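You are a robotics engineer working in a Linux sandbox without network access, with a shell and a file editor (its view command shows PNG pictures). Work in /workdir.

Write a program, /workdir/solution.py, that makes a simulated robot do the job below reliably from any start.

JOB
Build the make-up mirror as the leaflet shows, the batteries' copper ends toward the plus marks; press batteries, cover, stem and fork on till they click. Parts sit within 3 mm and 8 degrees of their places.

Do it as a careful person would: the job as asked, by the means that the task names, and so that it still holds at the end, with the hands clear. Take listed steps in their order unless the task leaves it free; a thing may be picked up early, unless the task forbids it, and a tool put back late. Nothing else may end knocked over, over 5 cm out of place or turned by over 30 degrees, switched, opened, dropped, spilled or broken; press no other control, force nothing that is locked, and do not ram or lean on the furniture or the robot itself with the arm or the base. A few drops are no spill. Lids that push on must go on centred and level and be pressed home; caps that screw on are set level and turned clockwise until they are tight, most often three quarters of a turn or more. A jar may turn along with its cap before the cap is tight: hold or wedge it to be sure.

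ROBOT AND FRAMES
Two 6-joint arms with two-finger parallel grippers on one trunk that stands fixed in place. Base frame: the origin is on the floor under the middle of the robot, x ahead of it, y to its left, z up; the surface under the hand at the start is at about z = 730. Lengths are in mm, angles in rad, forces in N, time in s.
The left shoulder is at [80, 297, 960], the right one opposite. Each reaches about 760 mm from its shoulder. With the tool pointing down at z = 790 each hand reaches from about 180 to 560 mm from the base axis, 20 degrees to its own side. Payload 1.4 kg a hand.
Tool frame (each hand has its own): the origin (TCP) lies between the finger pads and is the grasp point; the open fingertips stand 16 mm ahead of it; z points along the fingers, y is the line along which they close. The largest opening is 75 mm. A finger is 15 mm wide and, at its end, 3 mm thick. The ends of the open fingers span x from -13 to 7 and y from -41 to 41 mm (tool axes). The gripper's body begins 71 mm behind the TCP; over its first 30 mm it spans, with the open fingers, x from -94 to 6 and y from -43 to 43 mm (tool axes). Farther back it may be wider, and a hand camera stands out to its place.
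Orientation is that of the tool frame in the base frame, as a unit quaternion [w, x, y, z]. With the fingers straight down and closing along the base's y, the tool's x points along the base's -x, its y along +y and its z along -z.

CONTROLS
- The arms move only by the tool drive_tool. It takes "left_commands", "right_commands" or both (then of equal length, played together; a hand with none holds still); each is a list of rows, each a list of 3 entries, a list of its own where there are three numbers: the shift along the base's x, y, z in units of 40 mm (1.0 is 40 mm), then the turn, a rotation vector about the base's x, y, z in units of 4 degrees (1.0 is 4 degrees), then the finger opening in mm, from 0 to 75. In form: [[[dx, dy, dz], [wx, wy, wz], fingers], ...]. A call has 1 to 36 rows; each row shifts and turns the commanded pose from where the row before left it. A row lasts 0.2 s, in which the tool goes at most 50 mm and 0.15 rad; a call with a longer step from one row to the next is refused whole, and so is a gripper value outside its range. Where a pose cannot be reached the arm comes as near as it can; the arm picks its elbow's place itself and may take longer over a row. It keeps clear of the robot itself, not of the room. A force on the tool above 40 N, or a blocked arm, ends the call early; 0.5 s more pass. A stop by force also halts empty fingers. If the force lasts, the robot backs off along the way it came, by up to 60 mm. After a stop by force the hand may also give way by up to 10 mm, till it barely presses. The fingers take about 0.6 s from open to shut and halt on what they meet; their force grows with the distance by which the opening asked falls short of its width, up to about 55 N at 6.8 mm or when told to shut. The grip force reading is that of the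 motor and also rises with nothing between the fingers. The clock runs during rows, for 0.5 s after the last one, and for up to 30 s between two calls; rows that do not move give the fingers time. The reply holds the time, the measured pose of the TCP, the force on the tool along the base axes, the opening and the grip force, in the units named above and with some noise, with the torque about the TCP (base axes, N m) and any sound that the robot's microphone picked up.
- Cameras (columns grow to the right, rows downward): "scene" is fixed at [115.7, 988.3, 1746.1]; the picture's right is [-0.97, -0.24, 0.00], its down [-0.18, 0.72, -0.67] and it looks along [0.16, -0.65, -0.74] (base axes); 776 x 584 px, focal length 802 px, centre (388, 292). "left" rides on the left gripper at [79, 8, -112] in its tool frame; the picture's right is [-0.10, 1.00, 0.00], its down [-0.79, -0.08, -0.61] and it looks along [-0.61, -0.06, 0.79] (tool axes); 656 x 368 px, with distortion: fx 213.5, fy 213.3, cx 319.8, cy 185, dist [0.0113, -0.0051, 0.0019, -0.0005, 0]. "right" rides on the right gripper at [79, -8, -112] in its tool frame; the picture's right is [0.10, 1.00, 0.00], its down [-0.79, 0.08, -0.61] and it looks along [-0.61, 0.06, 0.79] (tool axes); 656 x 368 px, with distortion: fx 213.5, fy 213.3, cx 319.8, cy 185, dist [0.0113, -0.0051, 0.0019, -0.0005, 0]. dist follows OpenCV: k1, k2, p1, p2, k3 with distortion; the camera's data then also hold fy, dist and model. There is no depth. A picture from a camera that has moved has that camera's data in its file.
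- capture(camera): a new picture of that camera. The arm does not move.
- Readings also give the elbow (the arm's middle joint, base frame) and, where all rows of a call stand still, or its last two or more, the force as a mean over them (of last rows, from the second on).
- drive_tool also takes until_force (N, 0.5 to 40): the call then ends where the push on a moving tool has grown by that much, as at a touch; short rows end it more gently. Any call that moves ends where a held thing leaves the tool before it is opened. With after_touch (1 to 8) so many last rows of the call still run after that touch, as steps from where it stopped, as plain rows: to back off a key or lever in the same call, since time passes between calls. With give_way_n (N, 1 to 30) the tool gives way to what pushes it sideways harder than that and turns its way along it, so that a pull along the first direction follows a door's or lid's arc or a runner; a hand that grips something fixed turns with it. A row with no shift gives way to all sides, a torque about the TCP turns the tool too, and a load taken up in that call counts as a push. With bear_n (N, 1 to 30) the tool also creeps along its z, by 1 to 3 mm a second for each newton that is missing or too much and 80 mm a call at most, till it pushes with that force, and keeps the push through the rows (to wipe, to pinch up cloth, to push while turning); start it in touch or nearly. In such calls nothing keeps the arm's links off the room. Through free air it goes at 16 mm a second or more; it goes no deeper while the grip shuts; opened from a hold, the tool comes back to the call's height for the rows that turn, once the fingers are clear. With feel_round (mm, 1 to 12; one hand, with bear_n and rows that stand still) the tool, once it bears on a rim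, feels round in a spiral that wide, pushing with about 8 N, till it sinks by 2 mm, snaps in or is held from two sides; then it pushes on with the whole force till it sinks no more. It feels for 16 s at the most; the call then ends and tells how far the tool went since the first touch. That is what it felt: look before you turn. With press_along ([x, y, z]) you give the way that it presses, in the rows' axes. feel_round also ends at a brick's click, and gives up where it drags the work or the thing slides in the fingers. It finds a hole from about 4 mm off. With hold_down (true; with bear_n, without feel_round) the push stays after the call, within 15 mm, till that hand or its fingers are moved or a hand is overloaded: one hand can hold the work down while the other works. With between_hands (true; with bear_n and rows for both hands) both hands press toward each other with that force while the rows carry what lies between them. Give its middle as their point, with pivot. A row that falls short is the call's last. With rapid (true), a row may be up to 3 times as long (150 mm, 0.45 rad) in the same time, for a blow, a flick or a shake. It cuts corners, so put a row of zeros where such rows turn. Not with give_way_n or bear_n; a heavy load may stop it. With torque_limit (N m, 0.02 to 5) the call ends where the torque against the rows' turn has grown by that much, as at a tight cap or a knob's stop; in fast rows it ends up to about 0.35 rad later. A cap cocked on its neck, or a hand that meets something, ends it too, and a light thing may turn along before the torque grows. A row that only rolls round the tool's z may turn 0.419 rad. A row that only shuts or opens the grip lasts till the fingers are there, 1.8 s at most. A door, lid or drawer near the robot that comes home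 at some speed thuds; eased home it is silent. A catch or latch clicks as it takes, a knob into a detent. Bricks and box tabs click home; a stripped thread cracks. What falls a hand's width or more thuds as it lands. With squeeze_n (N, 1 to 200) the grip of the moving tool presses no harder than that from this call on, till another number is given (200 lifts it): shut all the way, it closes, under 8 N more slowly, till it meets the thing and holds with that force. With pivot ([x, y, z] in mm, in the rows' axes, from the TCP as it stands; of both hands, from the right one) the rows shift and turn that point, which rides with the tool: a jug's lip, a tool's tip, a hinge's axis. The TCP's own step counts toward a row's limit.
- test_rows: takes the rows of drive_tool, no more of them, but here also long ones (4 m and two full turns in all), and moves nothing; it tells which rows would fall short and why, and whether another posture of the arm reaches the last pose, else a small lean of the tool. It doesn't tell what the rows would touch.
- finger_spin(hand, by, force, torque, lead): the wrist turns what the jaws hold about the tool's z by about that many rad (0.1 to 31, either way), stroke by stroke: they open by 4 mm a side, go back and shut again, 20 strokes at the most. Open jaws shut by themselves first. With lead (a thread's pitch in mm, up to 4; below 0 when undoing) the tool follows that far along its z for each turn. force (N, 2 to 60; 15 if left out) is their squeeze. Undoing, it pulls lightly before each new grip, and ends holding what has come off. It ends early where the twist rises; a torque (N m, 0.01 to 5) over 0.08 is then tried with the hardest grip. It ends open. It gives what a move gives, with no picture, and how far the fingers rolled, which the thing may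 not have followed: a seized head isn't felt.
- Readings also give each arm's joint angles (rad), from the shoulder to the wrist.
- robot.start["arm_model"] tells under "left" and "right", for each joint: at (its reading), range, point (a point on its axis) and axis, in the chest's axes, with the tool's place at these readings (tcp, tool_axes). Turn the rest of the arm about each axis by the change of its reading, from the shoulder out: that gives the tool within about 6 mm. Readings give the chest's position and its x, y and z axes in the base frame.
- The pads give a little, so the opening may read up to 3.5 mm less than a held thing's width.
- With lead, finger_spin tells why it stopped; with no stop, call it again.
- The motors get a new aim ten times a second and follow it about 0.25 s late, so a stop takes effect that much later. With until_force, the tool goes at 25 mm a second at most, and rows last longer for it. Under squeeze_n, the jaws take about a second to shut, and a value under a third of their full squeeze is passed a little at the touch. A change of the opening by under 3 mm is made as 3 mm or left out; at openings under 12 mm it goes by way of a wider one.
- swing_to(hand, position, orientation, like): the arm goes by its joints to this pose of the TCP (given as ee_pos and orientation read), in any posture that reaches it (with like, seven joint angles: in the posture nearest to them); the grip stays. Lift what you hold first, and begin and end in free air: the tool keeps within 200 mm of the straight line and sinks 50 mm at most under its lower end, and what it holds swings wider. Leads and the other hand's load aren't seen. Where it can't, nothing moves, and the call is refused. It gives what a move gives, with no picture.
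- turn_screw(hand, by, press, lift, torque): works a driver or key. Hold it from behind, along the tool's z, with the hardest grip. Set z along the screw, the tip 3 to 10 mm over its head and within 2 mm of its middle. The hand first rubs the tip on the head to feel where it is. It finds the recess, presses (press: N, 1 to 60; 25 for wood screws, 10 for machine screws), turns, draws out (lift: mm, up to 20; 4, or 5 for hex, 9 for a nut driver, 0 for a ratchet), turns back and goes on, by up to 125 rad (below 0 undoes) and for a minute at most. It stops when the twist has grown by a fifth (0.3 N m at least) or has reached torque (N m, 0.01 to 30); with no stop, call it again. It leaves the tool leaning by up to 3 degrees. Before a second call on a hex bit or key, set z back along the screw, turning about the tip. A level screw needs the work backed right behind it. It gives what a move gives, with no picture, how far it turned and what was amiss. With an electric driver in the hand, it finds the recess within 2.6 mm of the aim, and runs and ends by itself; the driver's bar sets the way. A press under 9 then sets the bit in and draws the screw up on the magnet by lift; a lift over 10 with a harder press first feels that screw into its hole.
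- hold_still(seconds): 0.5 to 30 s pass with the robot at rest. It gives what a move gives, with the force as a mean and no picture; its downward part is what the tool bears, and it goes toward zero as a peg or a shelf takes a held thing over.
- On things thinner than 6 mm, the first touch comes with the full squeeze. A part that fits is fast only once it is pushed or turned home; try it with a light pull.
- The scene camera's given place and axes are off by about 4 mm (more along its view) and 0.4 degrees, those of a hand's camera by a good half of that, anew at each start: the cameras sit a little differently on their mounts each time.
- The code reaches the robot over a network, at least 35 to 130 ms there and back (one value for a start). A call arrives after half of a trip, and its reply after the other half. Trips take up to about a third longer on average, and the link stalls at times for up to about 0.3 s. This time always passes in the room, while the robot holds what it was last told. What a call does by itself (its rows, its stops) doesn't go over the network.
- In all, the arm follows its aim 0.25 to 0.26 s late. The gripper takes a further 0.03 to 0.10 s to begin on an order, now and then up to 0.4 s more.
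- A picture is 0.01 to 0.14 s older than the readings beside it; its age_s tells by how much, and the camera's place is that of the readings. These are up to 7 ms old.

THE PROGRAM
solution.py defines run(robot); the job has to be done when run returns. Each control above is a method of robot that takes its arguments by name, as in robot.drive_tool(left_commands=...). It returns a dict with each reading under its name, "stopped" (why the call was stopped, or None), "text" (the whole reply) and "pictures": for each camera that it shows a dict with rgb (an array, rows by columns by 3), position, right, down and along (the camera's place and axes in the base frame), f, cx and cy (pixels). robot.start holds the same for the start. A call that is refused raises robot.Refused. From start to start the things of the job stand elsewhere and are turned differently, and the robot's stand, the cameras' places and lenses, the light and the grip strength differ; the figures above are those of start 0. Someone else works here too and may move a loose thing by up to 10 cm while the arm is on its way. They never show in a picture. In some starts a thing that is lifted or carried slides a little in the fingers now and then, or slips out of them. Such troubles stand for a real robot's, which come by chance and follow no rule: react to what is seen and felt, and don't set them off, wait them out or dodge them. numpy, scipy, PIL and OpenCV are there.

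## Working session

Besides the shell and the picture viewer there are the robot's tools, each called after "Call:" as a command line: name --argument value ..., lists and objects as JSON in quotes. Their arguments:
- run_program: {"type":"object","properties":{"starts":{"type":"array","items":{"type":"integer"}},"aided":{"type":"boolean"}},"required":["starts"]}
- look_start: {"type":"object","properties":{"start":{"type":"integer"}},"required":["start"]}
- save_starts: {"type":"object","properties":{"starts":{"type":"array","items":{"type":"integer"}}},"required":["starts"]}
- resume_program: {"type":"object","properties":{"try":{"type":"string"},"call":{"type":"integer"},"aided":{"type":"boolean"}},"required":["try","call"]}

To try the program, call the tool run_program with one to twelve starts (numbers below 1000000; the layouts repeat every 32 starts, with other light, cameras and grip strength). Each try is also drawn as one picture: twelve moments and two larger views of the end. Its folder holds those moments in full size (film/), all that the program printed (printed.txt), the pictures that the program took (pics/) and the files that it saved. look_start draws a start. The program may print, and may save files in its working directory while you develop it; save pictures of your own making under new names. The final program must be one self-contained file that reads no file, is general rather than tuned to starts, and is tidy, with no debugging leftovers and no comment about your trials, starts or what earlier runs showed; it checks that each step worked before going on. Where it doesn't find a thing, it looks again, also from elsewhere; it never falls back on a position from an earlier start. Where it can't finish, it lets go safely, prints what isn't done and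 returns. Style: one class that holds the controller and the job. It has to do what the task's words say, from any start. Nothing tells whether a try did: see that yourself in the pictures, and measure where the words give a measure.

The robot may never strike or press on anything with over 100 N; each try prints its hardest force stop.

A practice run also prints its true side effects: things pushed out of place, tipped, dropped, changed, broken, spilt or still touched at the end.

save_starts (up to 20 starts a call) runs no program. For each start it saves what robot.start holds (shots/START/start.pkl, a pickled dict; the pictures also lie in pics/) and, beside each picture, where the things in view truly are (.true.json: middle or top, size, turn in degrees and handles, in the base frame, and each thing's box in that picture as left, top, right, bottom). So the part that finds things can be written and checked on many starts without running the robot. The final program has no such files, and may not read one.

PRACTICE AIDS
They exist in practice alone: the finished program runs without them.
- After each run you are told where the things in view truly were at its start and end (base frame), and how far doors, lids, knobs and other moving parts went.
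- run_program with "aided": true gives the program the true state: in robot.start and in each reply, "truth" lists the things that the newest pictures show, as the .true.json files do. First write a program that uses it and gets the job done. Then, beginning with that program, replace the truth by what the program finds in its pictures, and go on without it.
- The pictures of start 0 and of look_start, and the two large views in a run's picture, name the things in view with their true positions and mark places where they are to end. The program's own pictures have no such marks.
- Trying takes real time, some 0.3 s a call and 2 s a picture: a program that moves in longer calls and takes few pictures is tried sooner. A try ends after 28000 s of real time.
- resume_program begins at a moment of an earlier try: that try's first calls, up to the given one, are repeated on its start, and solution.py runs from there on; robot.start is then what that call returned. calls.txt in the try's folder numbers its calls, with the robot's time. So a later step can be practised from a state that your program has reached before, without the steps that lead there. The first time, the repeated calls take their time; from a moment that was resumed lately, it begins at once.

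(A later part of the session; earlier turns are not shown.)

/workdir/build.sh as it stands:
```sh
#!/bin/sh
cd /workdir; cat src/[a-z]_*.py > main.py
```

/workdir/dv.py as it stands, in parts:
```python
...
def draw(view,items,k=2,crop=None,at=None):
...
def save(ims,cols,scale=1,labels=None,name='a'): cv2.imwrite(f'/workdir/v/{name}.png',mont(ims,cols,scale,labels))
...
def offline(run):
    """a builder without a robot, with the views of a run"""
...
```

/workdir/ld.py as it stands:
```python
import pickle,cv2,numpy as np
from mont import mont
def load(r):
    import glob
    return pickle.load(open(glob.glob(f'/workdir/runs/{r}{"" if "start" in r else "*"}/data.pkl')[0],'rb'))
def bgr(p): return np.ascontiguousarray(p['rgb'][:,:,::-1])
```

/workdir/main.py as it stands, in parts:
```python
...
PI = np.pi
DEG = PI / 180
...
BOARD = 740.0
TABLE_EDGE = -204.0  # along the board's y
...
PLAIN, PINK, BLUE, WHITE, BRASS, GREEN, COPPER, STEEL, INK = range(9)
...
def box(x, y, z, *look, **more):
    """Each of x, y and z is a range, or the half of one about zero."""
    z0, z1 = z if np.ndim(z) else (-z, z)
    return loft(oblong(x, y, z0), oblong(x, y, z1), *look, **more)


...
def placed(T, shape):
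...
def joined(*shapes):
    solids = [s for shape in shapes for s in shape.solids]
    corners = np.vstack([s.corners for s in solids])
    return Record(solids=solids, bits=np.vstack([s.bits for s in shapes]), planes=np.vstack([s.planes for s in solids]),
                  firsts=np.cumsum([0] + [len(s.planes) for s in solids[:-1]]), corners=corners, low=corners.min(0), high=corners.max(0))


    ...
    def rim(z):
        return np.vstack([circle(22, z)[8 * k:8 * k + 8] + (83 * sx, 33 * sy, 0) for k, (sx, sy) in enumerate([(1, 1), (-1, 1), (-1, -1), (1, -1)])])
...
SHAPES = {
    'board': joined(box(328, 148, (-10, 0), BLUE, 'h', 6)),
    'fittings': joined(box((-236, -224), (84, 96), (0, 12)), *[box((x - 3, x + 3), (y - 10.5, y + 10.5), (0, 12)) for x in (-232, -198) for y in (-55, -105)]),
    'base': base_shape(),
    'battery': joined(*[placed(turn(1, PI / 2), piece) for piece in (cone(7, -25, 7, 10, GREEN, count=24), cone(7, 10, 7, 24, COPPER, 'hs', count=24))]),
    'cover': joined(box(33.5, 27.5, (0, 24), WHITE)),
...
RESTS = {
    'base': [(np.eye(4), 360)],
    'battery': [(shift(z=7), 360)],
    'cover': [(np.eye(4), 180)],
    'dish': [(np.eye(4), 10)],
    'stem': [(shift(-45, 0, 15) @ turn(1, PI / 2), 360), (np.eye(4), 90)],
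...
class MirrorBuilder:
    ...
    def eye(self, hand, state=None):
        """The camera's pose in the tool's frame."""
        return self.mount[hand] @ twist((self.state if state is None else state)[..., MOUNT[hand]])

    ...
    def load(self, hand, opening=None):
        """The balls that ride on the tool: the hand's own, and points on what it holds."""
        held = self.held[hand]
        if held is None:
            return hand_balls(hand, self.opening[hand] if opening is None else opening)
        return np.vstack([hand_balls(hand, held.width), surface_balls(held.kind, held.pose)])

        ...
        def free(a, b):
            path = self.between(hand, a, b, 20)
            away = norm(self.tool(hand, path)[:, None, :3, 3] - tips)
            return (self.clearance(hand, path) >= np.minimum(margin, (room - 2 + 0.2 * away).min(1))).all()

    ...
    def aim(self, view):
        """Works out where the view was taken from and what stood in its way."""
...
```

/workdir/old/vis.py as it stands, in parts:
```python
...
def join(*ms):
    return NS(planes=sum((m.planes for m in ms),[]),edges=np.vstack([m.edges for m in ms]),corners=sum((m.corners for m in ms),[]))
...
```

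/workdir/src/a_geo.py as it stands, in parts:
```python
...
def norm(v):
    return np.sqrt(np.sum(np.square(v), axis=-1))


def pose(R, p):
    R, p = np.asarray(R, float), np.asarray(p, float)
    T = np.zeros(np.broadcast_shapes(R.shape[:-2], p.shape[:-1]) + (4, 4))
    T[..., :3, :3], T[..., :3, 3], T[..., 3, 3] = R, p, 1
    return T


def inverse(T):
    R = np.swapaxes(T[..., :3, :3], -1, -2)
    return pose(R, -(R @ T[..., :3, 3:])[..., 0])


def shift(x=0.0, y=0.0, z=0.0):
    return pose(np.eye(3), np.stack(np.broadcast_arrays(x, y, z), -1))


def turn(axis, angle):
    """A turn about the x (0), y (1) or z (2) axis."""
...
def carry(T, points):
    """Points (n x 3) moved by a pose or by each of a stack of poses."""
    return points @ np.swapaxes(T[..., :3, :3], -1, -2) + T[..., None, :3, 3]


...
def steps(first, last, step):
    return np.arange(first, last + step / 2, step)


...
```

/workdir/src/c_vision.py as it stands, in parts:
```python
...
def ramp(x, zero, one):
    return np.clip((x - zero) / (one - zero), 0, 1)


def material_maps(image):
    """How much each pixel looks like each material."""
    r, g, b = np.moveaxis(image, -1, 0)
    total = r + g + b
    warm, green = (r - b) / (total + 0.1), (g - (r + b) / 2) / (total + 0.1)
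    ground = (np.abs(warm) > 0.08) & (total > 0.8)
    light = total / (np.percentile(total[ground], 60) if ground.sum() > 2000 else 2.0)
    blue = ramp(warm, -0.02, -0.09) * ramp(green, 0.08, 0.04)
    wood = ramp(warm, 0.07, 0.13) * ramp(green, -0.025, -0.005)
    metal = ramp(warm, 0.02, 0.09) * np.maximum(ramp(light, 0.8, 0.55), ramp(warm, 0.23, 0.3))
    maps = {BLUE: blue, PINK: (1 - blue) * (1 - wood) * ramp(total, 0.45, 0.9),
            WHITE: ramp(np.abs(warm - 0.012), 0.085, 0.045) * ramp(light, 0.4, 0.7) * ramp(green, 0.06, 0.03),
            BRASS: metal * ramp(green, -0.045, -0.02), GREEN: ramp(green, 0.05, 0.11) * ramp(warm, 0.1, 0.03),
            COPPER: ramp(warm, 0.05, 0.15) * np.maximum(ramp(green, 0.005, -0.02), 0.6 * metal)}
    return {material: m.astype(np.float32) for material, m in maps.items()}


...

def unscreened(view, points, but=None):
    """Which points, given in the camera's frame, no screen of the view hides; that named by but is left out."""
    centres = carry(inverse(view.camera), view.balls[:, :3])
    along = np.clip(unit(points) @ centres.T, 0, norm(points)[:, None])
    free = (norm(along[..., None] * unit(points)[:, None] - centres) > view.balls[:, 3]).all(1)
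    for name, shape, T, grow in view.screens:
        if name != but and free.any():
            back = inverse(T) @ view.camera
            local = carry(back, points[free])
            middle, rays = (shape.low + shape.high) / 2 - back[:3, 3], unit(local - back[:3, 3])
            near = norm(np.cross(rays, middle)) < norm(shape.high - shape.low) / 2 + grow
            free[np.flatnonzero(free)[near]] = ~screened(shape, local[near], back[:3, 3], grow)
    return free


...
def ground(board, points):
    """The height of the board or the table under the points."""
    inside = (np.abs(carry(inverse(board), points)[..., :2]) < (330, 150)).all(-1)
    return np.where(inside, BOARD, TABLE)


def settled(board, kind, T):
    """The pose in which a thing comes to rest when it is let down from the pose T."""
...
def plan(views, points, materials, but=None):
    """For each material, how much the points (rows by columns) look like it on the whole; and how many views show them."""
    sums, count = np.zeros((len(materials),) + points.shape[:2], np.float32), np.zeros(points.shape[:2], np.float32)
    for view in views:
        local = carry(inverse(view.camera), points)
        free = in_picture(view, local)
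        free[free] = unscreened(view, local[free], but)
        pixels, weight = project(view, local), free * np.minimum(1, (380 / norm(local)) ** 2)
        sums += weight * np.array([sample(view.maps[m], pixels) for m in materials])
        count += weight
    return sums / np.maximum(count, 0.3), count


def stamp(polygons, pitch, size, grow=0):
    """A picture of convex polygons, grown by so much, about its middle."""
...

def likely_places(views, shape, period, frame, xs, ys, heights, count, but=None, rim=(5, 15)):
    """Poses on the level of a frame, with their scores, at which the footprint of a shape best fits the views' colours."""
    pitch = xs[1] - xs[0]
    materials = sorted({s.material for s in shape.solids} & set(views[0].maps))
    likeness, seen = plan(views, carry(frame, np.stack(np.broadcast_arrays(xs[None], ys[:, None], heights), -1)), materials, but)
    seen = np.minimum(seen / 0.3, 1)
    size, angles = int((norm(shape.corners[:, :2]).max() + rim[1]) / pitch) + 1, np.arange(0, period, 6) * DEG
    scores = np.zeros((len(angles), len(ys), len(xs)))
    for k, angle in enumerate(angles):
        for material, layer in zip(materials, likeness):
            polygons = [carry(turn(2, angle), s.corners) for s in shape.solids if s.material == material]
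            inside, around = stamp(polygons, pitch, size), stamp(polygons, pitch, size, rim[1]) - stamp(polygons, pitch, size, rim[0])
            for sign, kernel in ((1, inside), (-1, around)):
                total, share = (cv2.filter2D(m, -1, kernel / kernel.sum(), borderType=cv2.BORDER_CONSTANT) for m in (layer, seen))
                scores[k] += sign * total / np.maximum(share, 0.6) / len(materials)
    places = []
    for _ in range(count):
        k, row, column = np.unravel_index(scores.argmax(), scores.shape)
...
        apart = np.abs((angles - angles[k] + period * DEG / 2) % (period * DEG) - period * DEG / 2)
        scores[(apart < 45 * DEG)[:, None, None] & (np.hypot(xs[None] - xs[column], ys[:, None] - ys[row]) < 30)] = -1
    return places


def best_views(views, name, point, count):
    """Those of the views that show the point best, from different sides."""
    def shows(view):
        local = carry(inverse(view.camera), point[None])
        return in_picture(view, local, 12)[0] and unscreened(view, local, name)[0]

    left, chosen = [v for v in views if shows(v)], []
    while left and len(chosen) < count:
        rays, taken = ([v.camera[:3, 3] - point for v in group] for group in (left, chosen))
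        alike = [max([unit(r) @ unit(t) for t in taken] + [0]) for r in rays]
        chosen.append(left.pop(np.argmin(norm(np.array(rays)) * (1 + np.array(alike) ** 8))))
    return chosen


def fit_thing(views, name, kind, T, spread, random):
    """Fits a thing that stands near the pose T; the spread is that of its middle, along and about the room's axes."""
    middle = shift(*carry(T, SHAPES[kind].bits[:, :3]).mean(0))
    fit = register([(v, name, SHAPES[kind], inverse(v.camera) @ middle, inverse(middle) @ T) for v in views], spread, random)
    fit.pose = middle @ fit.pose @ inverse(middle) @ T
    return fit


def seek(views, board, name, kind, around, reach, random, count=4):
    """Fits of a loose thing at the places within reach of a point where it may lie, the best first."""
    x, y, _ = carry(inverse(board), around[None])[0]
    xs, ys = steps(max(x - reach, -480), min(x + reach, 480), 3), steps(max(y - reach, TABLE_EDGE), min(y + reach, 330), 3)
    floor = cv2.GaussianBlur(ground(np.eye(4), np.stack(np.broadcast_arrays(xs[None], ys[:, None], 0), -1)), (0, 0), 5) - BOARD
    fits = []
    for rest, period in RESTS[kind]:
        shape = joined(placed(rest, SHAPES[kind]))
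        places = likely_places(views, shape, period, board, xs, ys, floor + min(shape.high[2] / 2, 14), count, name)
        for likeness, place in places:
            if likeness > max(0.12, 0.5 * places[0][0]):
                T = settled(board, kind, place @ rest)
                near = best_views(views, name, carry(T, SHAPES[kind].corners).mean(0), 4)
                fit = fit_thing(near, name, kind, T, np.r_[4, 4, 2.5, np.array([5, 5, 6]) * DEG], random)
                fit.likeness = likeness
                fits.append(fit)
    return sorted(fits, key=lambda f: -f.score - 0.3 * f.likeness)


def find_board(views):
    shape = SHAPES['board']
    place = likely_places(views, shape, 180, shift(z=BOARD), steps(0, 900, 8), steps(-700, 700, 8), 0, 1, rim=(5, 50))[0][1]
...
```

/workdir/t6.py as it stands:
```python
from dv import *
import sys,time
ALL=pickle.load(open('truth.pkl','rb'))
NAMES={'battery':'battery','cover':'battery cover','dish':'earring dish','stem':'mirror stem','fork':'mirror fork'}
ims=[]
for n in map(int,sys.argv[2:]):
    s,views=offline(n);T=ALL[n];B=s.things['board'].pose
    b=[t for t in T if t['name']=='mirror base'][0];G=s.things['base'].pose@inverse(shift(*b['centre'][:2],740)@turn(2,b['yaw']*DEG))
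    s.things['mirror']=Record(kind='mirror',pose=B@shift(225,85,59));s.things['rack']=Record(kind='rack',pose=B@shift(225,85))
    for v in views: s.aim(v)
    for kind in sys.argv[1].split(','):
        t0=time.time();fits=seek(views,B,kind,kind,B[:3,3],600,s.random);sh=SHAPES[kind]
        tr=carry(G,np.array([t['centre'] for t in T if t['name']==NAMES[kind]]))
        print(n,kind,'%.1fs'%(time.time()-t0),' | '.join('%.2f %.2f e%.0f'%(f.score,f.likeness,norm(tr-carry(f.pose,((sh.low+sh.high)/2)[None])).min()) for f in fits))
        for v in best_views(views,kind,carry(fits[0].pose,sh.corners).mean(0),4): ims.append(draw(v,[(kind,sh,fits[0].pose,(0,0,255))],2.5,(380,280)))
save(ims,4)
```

View /workdir/v/a.png

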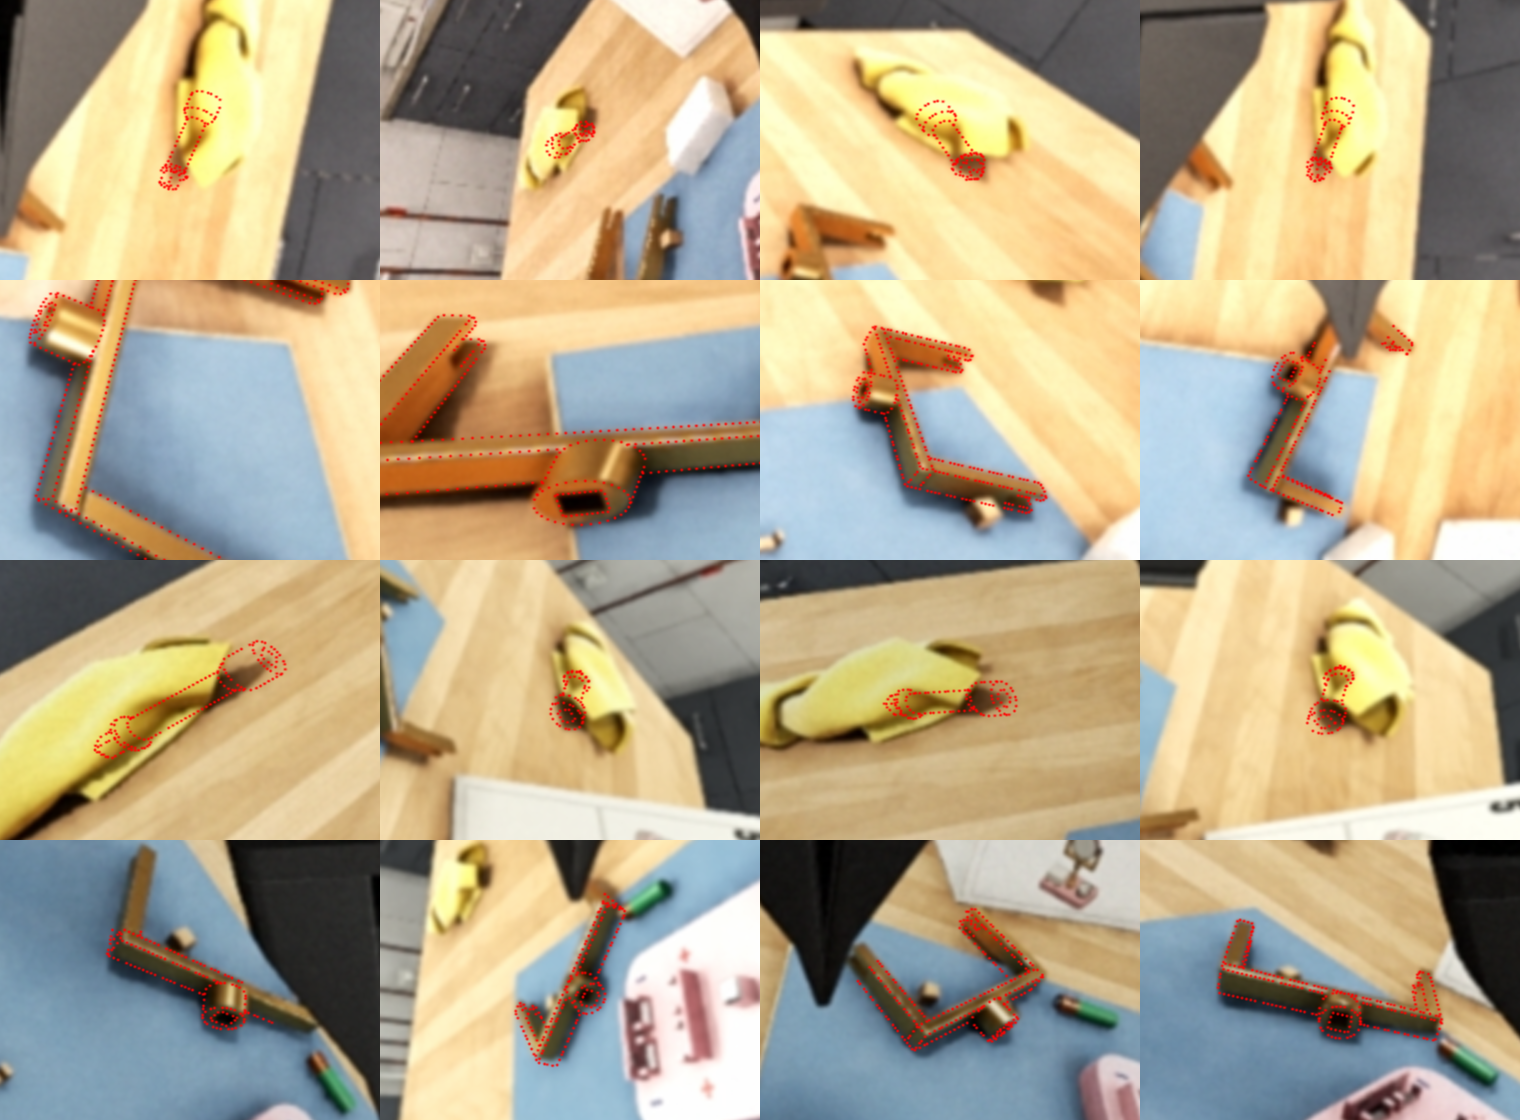

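```bash
cd /workdir && python3 - <<'E'
p='src/c_vision.py';s=open(p).read()
s=s.replace("BRASS: metal * ramp(green, -0.045, -0.02),","BRASS: metal * ramp(green, -0.045, -0.02) * ramp(green, 0.1, 0.07),")
s=s.replace("max(x - reach, -480), min(x + reach, 480)","max(x - reach, -450), min(x + reach, 450)")
a=s.index("    fits = []\n    for rest");b=s.index('def find_board')
s=s[:a]+'''    places, fits = [], []
    for rest, period in RESTS[kind]:
        shape = joined(placed(rest, SHAPES[kind]))
        places += [(likeness, place @ rest) for likeness, place in
                   likely_places(views, shape, period, board, xs, ys, floor + min(shape.high[2] / 2, 14), count, name)]
    for likeness, place in places:
        if likeness > max(0.12, 0.6 * max(p[0] for p in places)):
            T = settled(board, kind, place)
            near = best_views(views, name, carry(T, SHAPES[kind].corners).mean(0), 4)
            fits.append(fit_thing(near, name, kind, T, np.r_[4, 4, 2.5, np.array([5, 5, 6]) * DEG], random))
            fits[-1].likeness = likeness
    return sorted(fits, key=lambda f: -f.score - 0.3 * f.likeness)


'''+s[b:]
open(p,'w').write(s)
E
./build.sh; python3 t6.py stem 0 3 1 8
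```

```text
0 stem 9.6s 0.18 0.60 e810 | 0.17 0.62 e800 | 0.13 0.61 e507 | 0.10 0.59 e781 | 0.07 0.62 e787 | 0.09 0.51 e55 | 0.07 0.48 e508 | 0.07 0.48 e643
3 stem 7.0s 0.20 0.73 e793 | 0.18 0.63 e777 | 0.16 0.61 e775 | 0.08 0.66 e763 | 0.08 0.63 e774 | 0.11 0.46 e457 | 0.11 0.46 e435 | 0.07 0.46 e509
1 stem 8.7s 0.28 0.65 e2 | 0.14 0.64 e474 | 0.12 0.63 e752 | 0.09 0.61 e52 | 0.06 0.67 e731 | 0.07 0.61 e719 | 0.07 0.51 e477 | 0.07 0.50 e478
8 stem 8.7s 0.21 0.59 e11 | 0.12 0.61 e615 | 0.09 0.58 e612 | 0.09 0.57 e571 | 0.09 0.41 e430 | 0.07 0.44 e43 | 0.06 0.48 e597 | 0.06 0.42 e44
```

View /workdir/v/a.png

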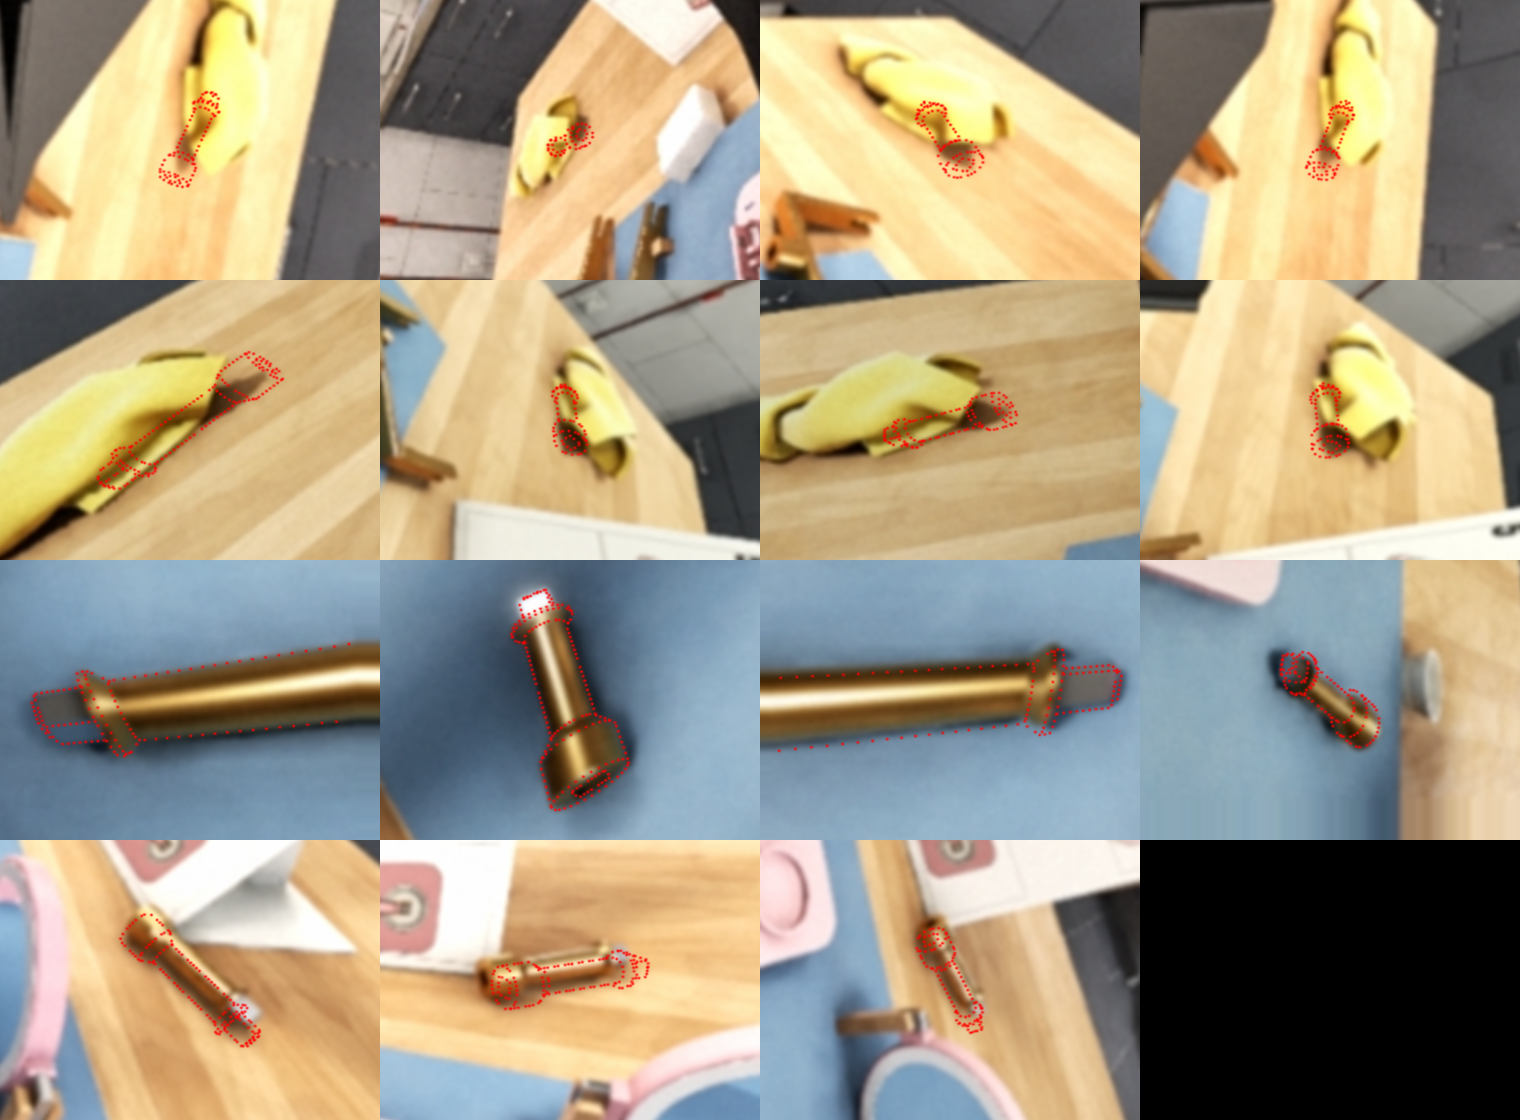

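```bash
cd /workdir && python3 - <<'E'
p='src/c_vision.py';s=open(p).read()
s=s.replace('''def unscreened(view, points, but=None):''','''def unscreened(view, points, but=None, more=0.0):''')
s=s.replace('''    for name, shape, T, grow in view.screens:
        if name != but and free.any():
            back =''','''    for name, shape, T, grow in view.screens:
        if name != but and free.any():
            grow += more
            back =''')
s=s.replace("free[free] = unscreened(view, local[free], but)","free[free] = unscreened(view, local[free], but, 3.0)")
a=s.index("def likely_places");b=s.index('def best_views')
s=s[:a]+'''def likely_places(views, solids, period, frame, points, allowed, count, but=None, rim=(5, 15)):
    """Poses on the level of a frame, with their scores, at which the footprint of solids best fits the views' colours."""
    xs, ys, pitch = points[0, :, 0], points[:, 0, 1], points[0, 1, 0] - points[0, 0, 0]
    materials = sorted({s.material for s in solids} & set(views[0].maps))
    likeness, seen = plan(views, carry(frame, points), materials, but)
    seen = np.minimum(seen / 0.3, 1)
    size, angles = int((max(norm(s.corners[:, :2]).max() for s in solids) + rim[1]) / pitch) + 1, np.arange(0, period, 6) * DEG
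    scores = np.zeros((len(angles), len(ys), len(xs)))
    for k, angle in enumerate(angles):
        for material, layer in zip(materials, likeness):
            polygons = [carry(turn(2, angle), s.corners) for s in solids if s.material == material]
            inside, around = stamp(polygons, pitch, size), stamp(polygons, pitch, size, rim[1]) - stamp(polygons, pitch, size, rim[0])
            for sign, kernel in ((1, inside), (-1, around)):
                total, share = (cv2.filter2D(m, -1, kernel / kernel.sum(), borderType=cv2.BORDER_CONSTANT) for m in (layer, seen))
                scores[k] += sign * allowed * total / np.maximum(share, 0.6) / len(materials)
    places = []
    for _ in range(count):
        k, row, column = np.unravel_index(scores.argmax(), scores.shape)
        places.append((scores[k, row, column], frame @ shift(xs[column], ys[row]) @ turn(2, angles[k])))
        apart = np.abs((angles - angles[k] + period * DEG / 2) % (period * DEG) - period * DEG / 2)
        scores[(apart < 45 * DEG)[:, None, None] & (np.hypot(xs[None] - xs[column], ys[:, None] - ys[row]) < 30)] = -1
    return places


'''+s[b:]
a=s.index("def seek(")
s=s[:a]+'''def level(xs, ys):
    return np.stack(np.broadcast_arrays(xs[None], ys[:, None], 0.0), -1)


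def seek(views, board, name, kind, random, around=None, reach=0, count=4):
    """Fits of a loose thing where it may lie, the best first: within reach of a point, or else on and near the board."""
    if around is None:
        points = level(steps(-480, 480, 3), steps(TABLE_EDGE, 330, 3))
        allowed = norm(np.maximum(np.abs(points[..., :2]) - (330, 150), 0)) < 125
    else:
        x, y, _ = carry(inverse(board), around[None])[0]
        wide = reach + norm(SHAPES[kind].high - SHAPES[kind].low) / 2 + 15
        points = level(steps(x - wide, x + wide, 2.5), steps(max(y - wide, TABLE_EDGE), y + wide, 2.5))
        allowed = norm(points[..., :2] - (x, y)) < reach
    floor = cv2.GaussianBlur(ground(np.eye(4), points), (0, 0), 5) - BOARD
    places, fits = [], []
    for rest, period in RESTS[kind]:
        solids = placed(rest, SHAPES[kind]).solids
        height = max(s.corners[:, 2].max() for s in solids) / 2
        solids = [s for s in solids if s.corners[:, 2].min() < height < s.corners[:, 2].max()]
        points[..., 2] = floor + height
        places += [(likeness, place @ rest) for likeness, place in likely_places(views, solids, period, board, points, allowed, count, name)]
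    for likeness, place in places:
        if likeness > max(0.12, 0.6 * max(p[0] for p in places)):
            T = settled(board, kind, place)
            near = best_views(views, name, carry(T, SHAPES[kind].corners).mean(0), 4)
            fits.append(fit_thing(near, name, kind, T, np.r_[4, 4, 2.5, np.array([5, 5, 6]) * DEG], random))
            fits[-1].likeness = likeness
    return sorted(fits, key=lambda f: -f.score - 0.3 * f.likeness)


def find_board(views):
    points = level(steps(0, 900, 8), steps(-700, 700, 8))
    place = likely_places(views, SHAPES['board'].solids, 180, shift(z=BOARD), points, 1, 1, rim=(5, 50))[0][1]
    return place @ turn(2, PI if place[1, 0] > 0 else 0)


def find_leaflet(views, board, random):
    """The leaflet leans back from its lower edge, which shows as the near side of a white patch on the table."""
    sheet = box(210, (-96, -50), 1, WHITE).solids
    place = likely_places(views, sheet, 360, board, level(steps(-450, 450, 6), steps(120, 520, 6)) - (0, 0, 10), 1, 1, 'leaflet', (5, 30))[0][1]
    return place
'''
open(p,'w').write(s)
E
./build.sh; cat > t6.py <<'E'
from dv import *
import sys,time
ALL=pickle.load(open('truth.pkl','rb'))
NAMES={'battery':'battery','cover':'battery cover','dish':'earring dish','stem':'mirror stem','fork':'mirror fork'}
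ims=[]
for n in map(int,sys.argv[2:]):
    s,views=offline(n);T=ALL[n];B=s.things['board'].pose
    b=[t for t in T if t['name']=='mirror base'][0];G=s.things['base'].pose@inverse(shift(*b['centre'][:2],740)@turn(2,b['yaw']*DEG))
    s.things['mirror']=Record(kind='mirror',pose=B@shift(225,85,59));s.things['rack']=Record(kind='rack',pose=B@shift(225,85))
    out=[]
    for kind in sys.argv[1].split(','):
        for v in views: s.aim(v)
        t0=time.time();fits=seek(views,B,kind,kind,s.random);sh=SHAPES[kind]
        tr=carry(G,np.array([t['centre'] for t in T if t['name']==NAMES[kind]]))
        out.append(kind+' '+' | '.join('%.2f %.2f e%.0f'%(f.score,f.likeness,norm(tr-carry(f.pose,((sh.low+sh.high)/2)[None])).min()) for f in fits[:3 if kind=='battery' else 2]))
        if fits and kind!='battery': s.things[kind]=Record(kind=kind,pose=fits[0].pose)
    print(n,'  '.join(out),flush=True)
E
(python3 t6.py fork,stem,cover,dish,battery $(seq 0 15) > o1.txt &  python3 t6.py fork,stem,cover,dish,battery $(seq 16 31) > o2.txt; wait); cat o1.txt o2.txt
```

```text
Still running in the background as job /tmp/bash_jobs.1000/461769b8a059 (pid 3646).
```

```bash
cd /workdir && cat o1.txt o2.txt | sed 's/0\././g'; cat runs/014_start34/printed.txt runs/016_start55/printed.txt | cut -c1-600
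```

```text
0 fork .35 .52 e5 | .20 .33 e56  stem .28 .40 e1 | .17 .39 e625  cover .55 .59 e4 | .17 .64 e504  dish .57 .71 e2 | .16 .54 e330  battery .40 .66 e4 | .36 .68 e3 | .41 .43 e12
1 fork .34 .49 e1 | .15 .34 e58  stem .28 .65 e2 | .17 .57 e15  cover .54 .77 e3 | .27 .72 e11  dish .39 .77 e2 | .20 .51 e302  battery .35 .79 e1 | .38 .68 e1
2 fork .17 .42 e11 | .13 .30 e52  stem .25 .52 e1 | .17 .51 e465  cover .44 .78 e1 | .33 .67 e9  dish .56 .70 e1  battery .43 .52 e2 | .30 .60 e1 | .32 .39 e14
3 fork .30 .65 e2  stem .23 .41 e2 | .17 .42 e465  cover .69 .89 e2 | .36 .81 e8  dish .56 .75 e3  battery .59 .55 e2 | .46 .62 e2 | .32 .44 e15
4 fork .37 .43 e3 | .21 .32 e54  stem .37 .58 e2 | .21 .58 e499  cover .60 .79 e2 | .30 .67 e9  dish .53 .61 e4 | .21 .41 e498  battery .36 .67 e2 | .34 .63 e2 | .28 .43 e13
5 fork .39 .66 e5 | .03 .42 e417  stem .37 .56 e3 | .16 .49 e13  cover .72 .91 e2 | .19 .65 e345  dish .61 .65 e4 | .15 .44 e489  battery .56 .72 e2 | .42 .79 e3
6 fork .41 .51 e1 | .18 .34 e57  stem .36 .54 e3 | .20 .54 e392  cover .47 .80 e3 | .31 .74 e10  dish .52 .71 e2 | .22 .52 e357  battery .45 .71 e1 | .45 .50 e4 | .26 .45 e17
7 fork .31 .38 e2 | .12 .37 e304  stem .29 .58 e1 | .14 .52 e16  cover .73 .81 e3 | .35 .72 e11  dish .52 .82 e1  battery .59 .66 e3 | .46 .66 e2 | .37 .45 e14
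8 fork .32 .55 e1 | .14 .33 e81  stem .22 .59 e12 | .19 .55 e13  cover .57 .86 e3 | .31 .69 e10  dish .54 .68 e5 | .17 .42 e472  battery .50 .78 e4 | .38 .66 e3 | .39 .49 e13
9 fork .32 .39 e6 | .18 .35 e480  stem .43 .58 e2 | .28 .54 e16  cover .57 .80 e1 | .31 .67 e8  dish .57 .69 e2 | .18 .60 e397  battery .52 .53 e2 | .38 .72 e3 | .43 .46 e14
10 fork .37 .54 e2 | .00 .45 e55  stem .34 .57 e2 | .18 .50 e16  cover .63 .76 e1 | .37 .64 e8  dish .47 .59 e3 | .17 .45 e320  battery .42 .76 e3 | .38 .64 e4 | .27 .46 e14
11 fork .28 .48 e8 | .21 .33 e46  stem .18 .50 e532 | .19 .46 e540  cover .65 .77 e1 | .15 .71 e388  dish .69 .86 e2  battery .49 .58 e2 | .39 .65 e4 | .36 .49 e5
12 fork .38 .51 e12 | .17 .32 e480  stem .26 .55 e9 | .14 .50 e21  cover .74 .74 e11 | .35 .63 e19  dish .30 .73 e14 | .15 .49 e418  battery .48 .60 e9 | .36 .46 e8
13 fork .27 .49 e7 | .18 .36 e54  stem .27 .53 e2 | .15 .47 e18  cover .68 .66 e2 | .31 .62 e6  dish .55 .62 e1 | .18 .48 e416  battery .55 .74 e2 | .45 .69 e1
14 fork .24 .46 e3 | .10 .43 e289  stem .24 .65 e7 | .18 .61 e17  cover .49 .76 e5 | .16 .71 e575  dish .56 .81 e1 | .13 .51 e278  battery .43 .73 e2 | .29 .66 e2 | .21 .45 e13
15 fork .34 .61 e1 | .09 .37 e378  stem .36 .63 e3 | .28 .58 e336  cover .57 .69 e2 | .15 .63 e415  dish .63 .76 e5 | .12 .46 e400  battery .40 .65 e2 | .32 .65 e3 | .30 .41 e15
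16 fork .35 .52 e3 | .21 .41 e55  stem .32 .47 e2 | .19 .40 e15  cover .74 .63 e3 | .50 .64 e8  dish .57 .76 e2 | .13 .47 e319  battery .43 .72 e2 | .38 .74 e3 | .26 .45 e14
17 fork .47 .44 e424 | .33 .40 e369  stem .36 .54 e1 | .24 .54 e15  cover .58 .75 e2 | .36 .73 e10  dish .60 .72 e3 | .16 .53 e348  battery .60 .71 e2 | .48 .73 e2
18 fork .40 .60 e2  stem .16 .55 e524 | .15 .57 e517  cover .70 .82 e2 | .39 .67 e9  dish .54 .73 e3 | .19 .55 e337  battery .51 .59 e1 | .32 .73 e1
19 fork .48 .57 e2 | .17 .35 e56  stem .31 .51 e2 | .19 .48 e15  cover .57 .63 e2 | .39 .56 e5  dish .53 .67 e3 | .16 .47 e143  battery .62 .68 e3 | .54 .64 e2 | .41 .42 e15
20 fork .38 .54 e2 | .20 .36 e54  stem .31 .62 e2 | .18 .61 e15  cover .65 .77 e2 | .15 .74 e397  dish .58 .82 e3 | .14 .55 e483  battery .64 .58 e2 | .48 .52 e4 | .16 .40 e11
21 fork .28 .30 e628 | .26 .34 e2  stem .30 .57 e1 | .16 .51 e14  cover .52 .88 e1 | .32 .77 e10  dish .62 .69 e2 | .16 .44 e490  battery .52 .52 e3 | .28 .61 e2 | .25 .41 e11
22 fork .44 .43 e2 | .26 .39 e362  stem .34 .57 e1 | .20 .51 e15  cover .68 .80 e2 | .41 .71 e11  dish .50 .66 e2 | .14 .41 e653  battery .54 .73 e1 | .51 .72 e3 | .31 .45 e13
23 fork .33 .52 e2 | .12 .41 e531  stem .35 .55 e3 | .20 .49 e17  cover .53 .78 e1 | .30 .72 e9  dish .56 .80 e1  battery .41 .63 e1 | .31 .48 e11 | .23 .44 e15
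24 fork .33 .39 e6 | .22 .50 e11  stem .26 .68 e472 | .18 .67 e476  cover .52 .69 e6 | .17 .65 e623  dish .52 .77 e4 | .15 .49 e317  battery .44 .66 e2 | .26 .66 e5 | .17 .41 e14
25 fork .25 .40 e352 | .22 .43 e6  stem .17 .66 e334 | .15 .61 e322  cover .49 .77 e6 | .30 .68 e14  dish .34 .69 e11  battery .50 .52 e8 | .38 .66 e10
26 fork .35 .58 e1 | .13 .36 e483  stem .26 .46 e2 | .18 .48 e555  cover .70 .85 e0 | .22 .59 e375  dish .54 .57 e3 | .32 .42 e21  battery .51 .57 e3 | .44 .64 e1 | .14 .39 e18
27 fork .30 .50 e3 | .19 .34 e53  stem .34 .58 e3 | .17 .50 e16  cover .57 .75 e3 | .30 .63 e10  dish .65 .57 e4 | .17 .49 e379  battery .39 .66 e2 | .36 .67 e1 | .23 .41 e16
28 fork .37 .34 e2 | .09 .29 e476  stem .34 .53 e1 | .11 .54 e574  cover .59 .80 e2 | .40 .72 e9  dish .56 .69 e2 | .13 .42 e422  battery .61 .70 e2 | .41 .79 e2
29 fork .38 .74 e2  stem .30 .54 e2 | .23 .49 e318  cover .60 .72 e2 | .35 .66 e9  dish .57 .68 e3 | .16 .49 e371  battery .77 .76 e4 | .48 .70 e1
30 fork .30 .39 e3 | .27 .32 e85  stem .34 .58 e2 | .15 .49 e15  cover .59 .61 e1 | .16 .69 e404  dish .46 .76 e4 | .17 .57 e355  battery .41 .68 e2 | .33 .67 e2 | .21 .43 e15
31 fork .33 .53 e5  stem .29 .49 e2 | .13 .43 e17  cover .57 .72 e3 | .32 .65 e4  dish .60 .77 e3  battery .49 .64 e4 | .48 .66 e4 | .38 .55 e12
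   TEXT 32 ["left hand out of reach, approached as far as the arm can: row 7 (row 7: the arm would meet the robot's body; short by 5.0 mm and 0.105 rad)"] None
   TEXT 36 ['left hand out of reach, approached as far as the arm can: row 17 (row 17: joint 4 at its end (1 is at the shoulder); short by 17.0 mm and 0.105 rad)'] None
   TEXT 30 ["left hand out of reach, approached as far as the arm can: row 13 (row 13: the arm would meet the robot's body; short by 2.0 mm and 0.07 rad)"] None
```

```bash
cd /workdir && cat > t8.py <<'E'
from dv import *
ims=[]
ALL=pickle.load(open('truth.pkl','rb'))
for n,name in ((8,'mirror stem'),(24,'mirror fork'),(11,'mirror stem'),(18,'mirror stem'),(17,'mirror fork'),(21,'mirror fork')):
    s,views=offline(n);T=ALL[n]
    b=[t for t in T if t['name']=='mirror base'][0];G=s.things['base'].pose@inverse(shift(*b['centre'][:2],740)@turn(2,b['yaw']*DEG))
    p=carry(G,np.array([t['centre'] for t in T if t['name']==name]))[0]
    for v in views: s.aim(v)
    for v in best_views(views,'x',p,2):
        a=draw(v,[],1.5,(260,200),p)
        r,g,b=np.moveaxis(cv2.GaussianBlur(v.image,(0,0),0.7),-1,0)+0.03
        y=np.log(g*g/(r*b));v2=Record(**vars(v));v2.image=np.dstack([np.clip(y/0.6,0,1)]*3)
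        v3=Record(**vars(v));v3.image=np.dstack([v.maps[BRASS]]*3)
        ims+=[a,draw(v2,[],1.5,(260,200),p),draw(v3,[],1.5,(260,200),p)]
save(ims,6)
E
python3 t8.py
```

```text
(no output)
```

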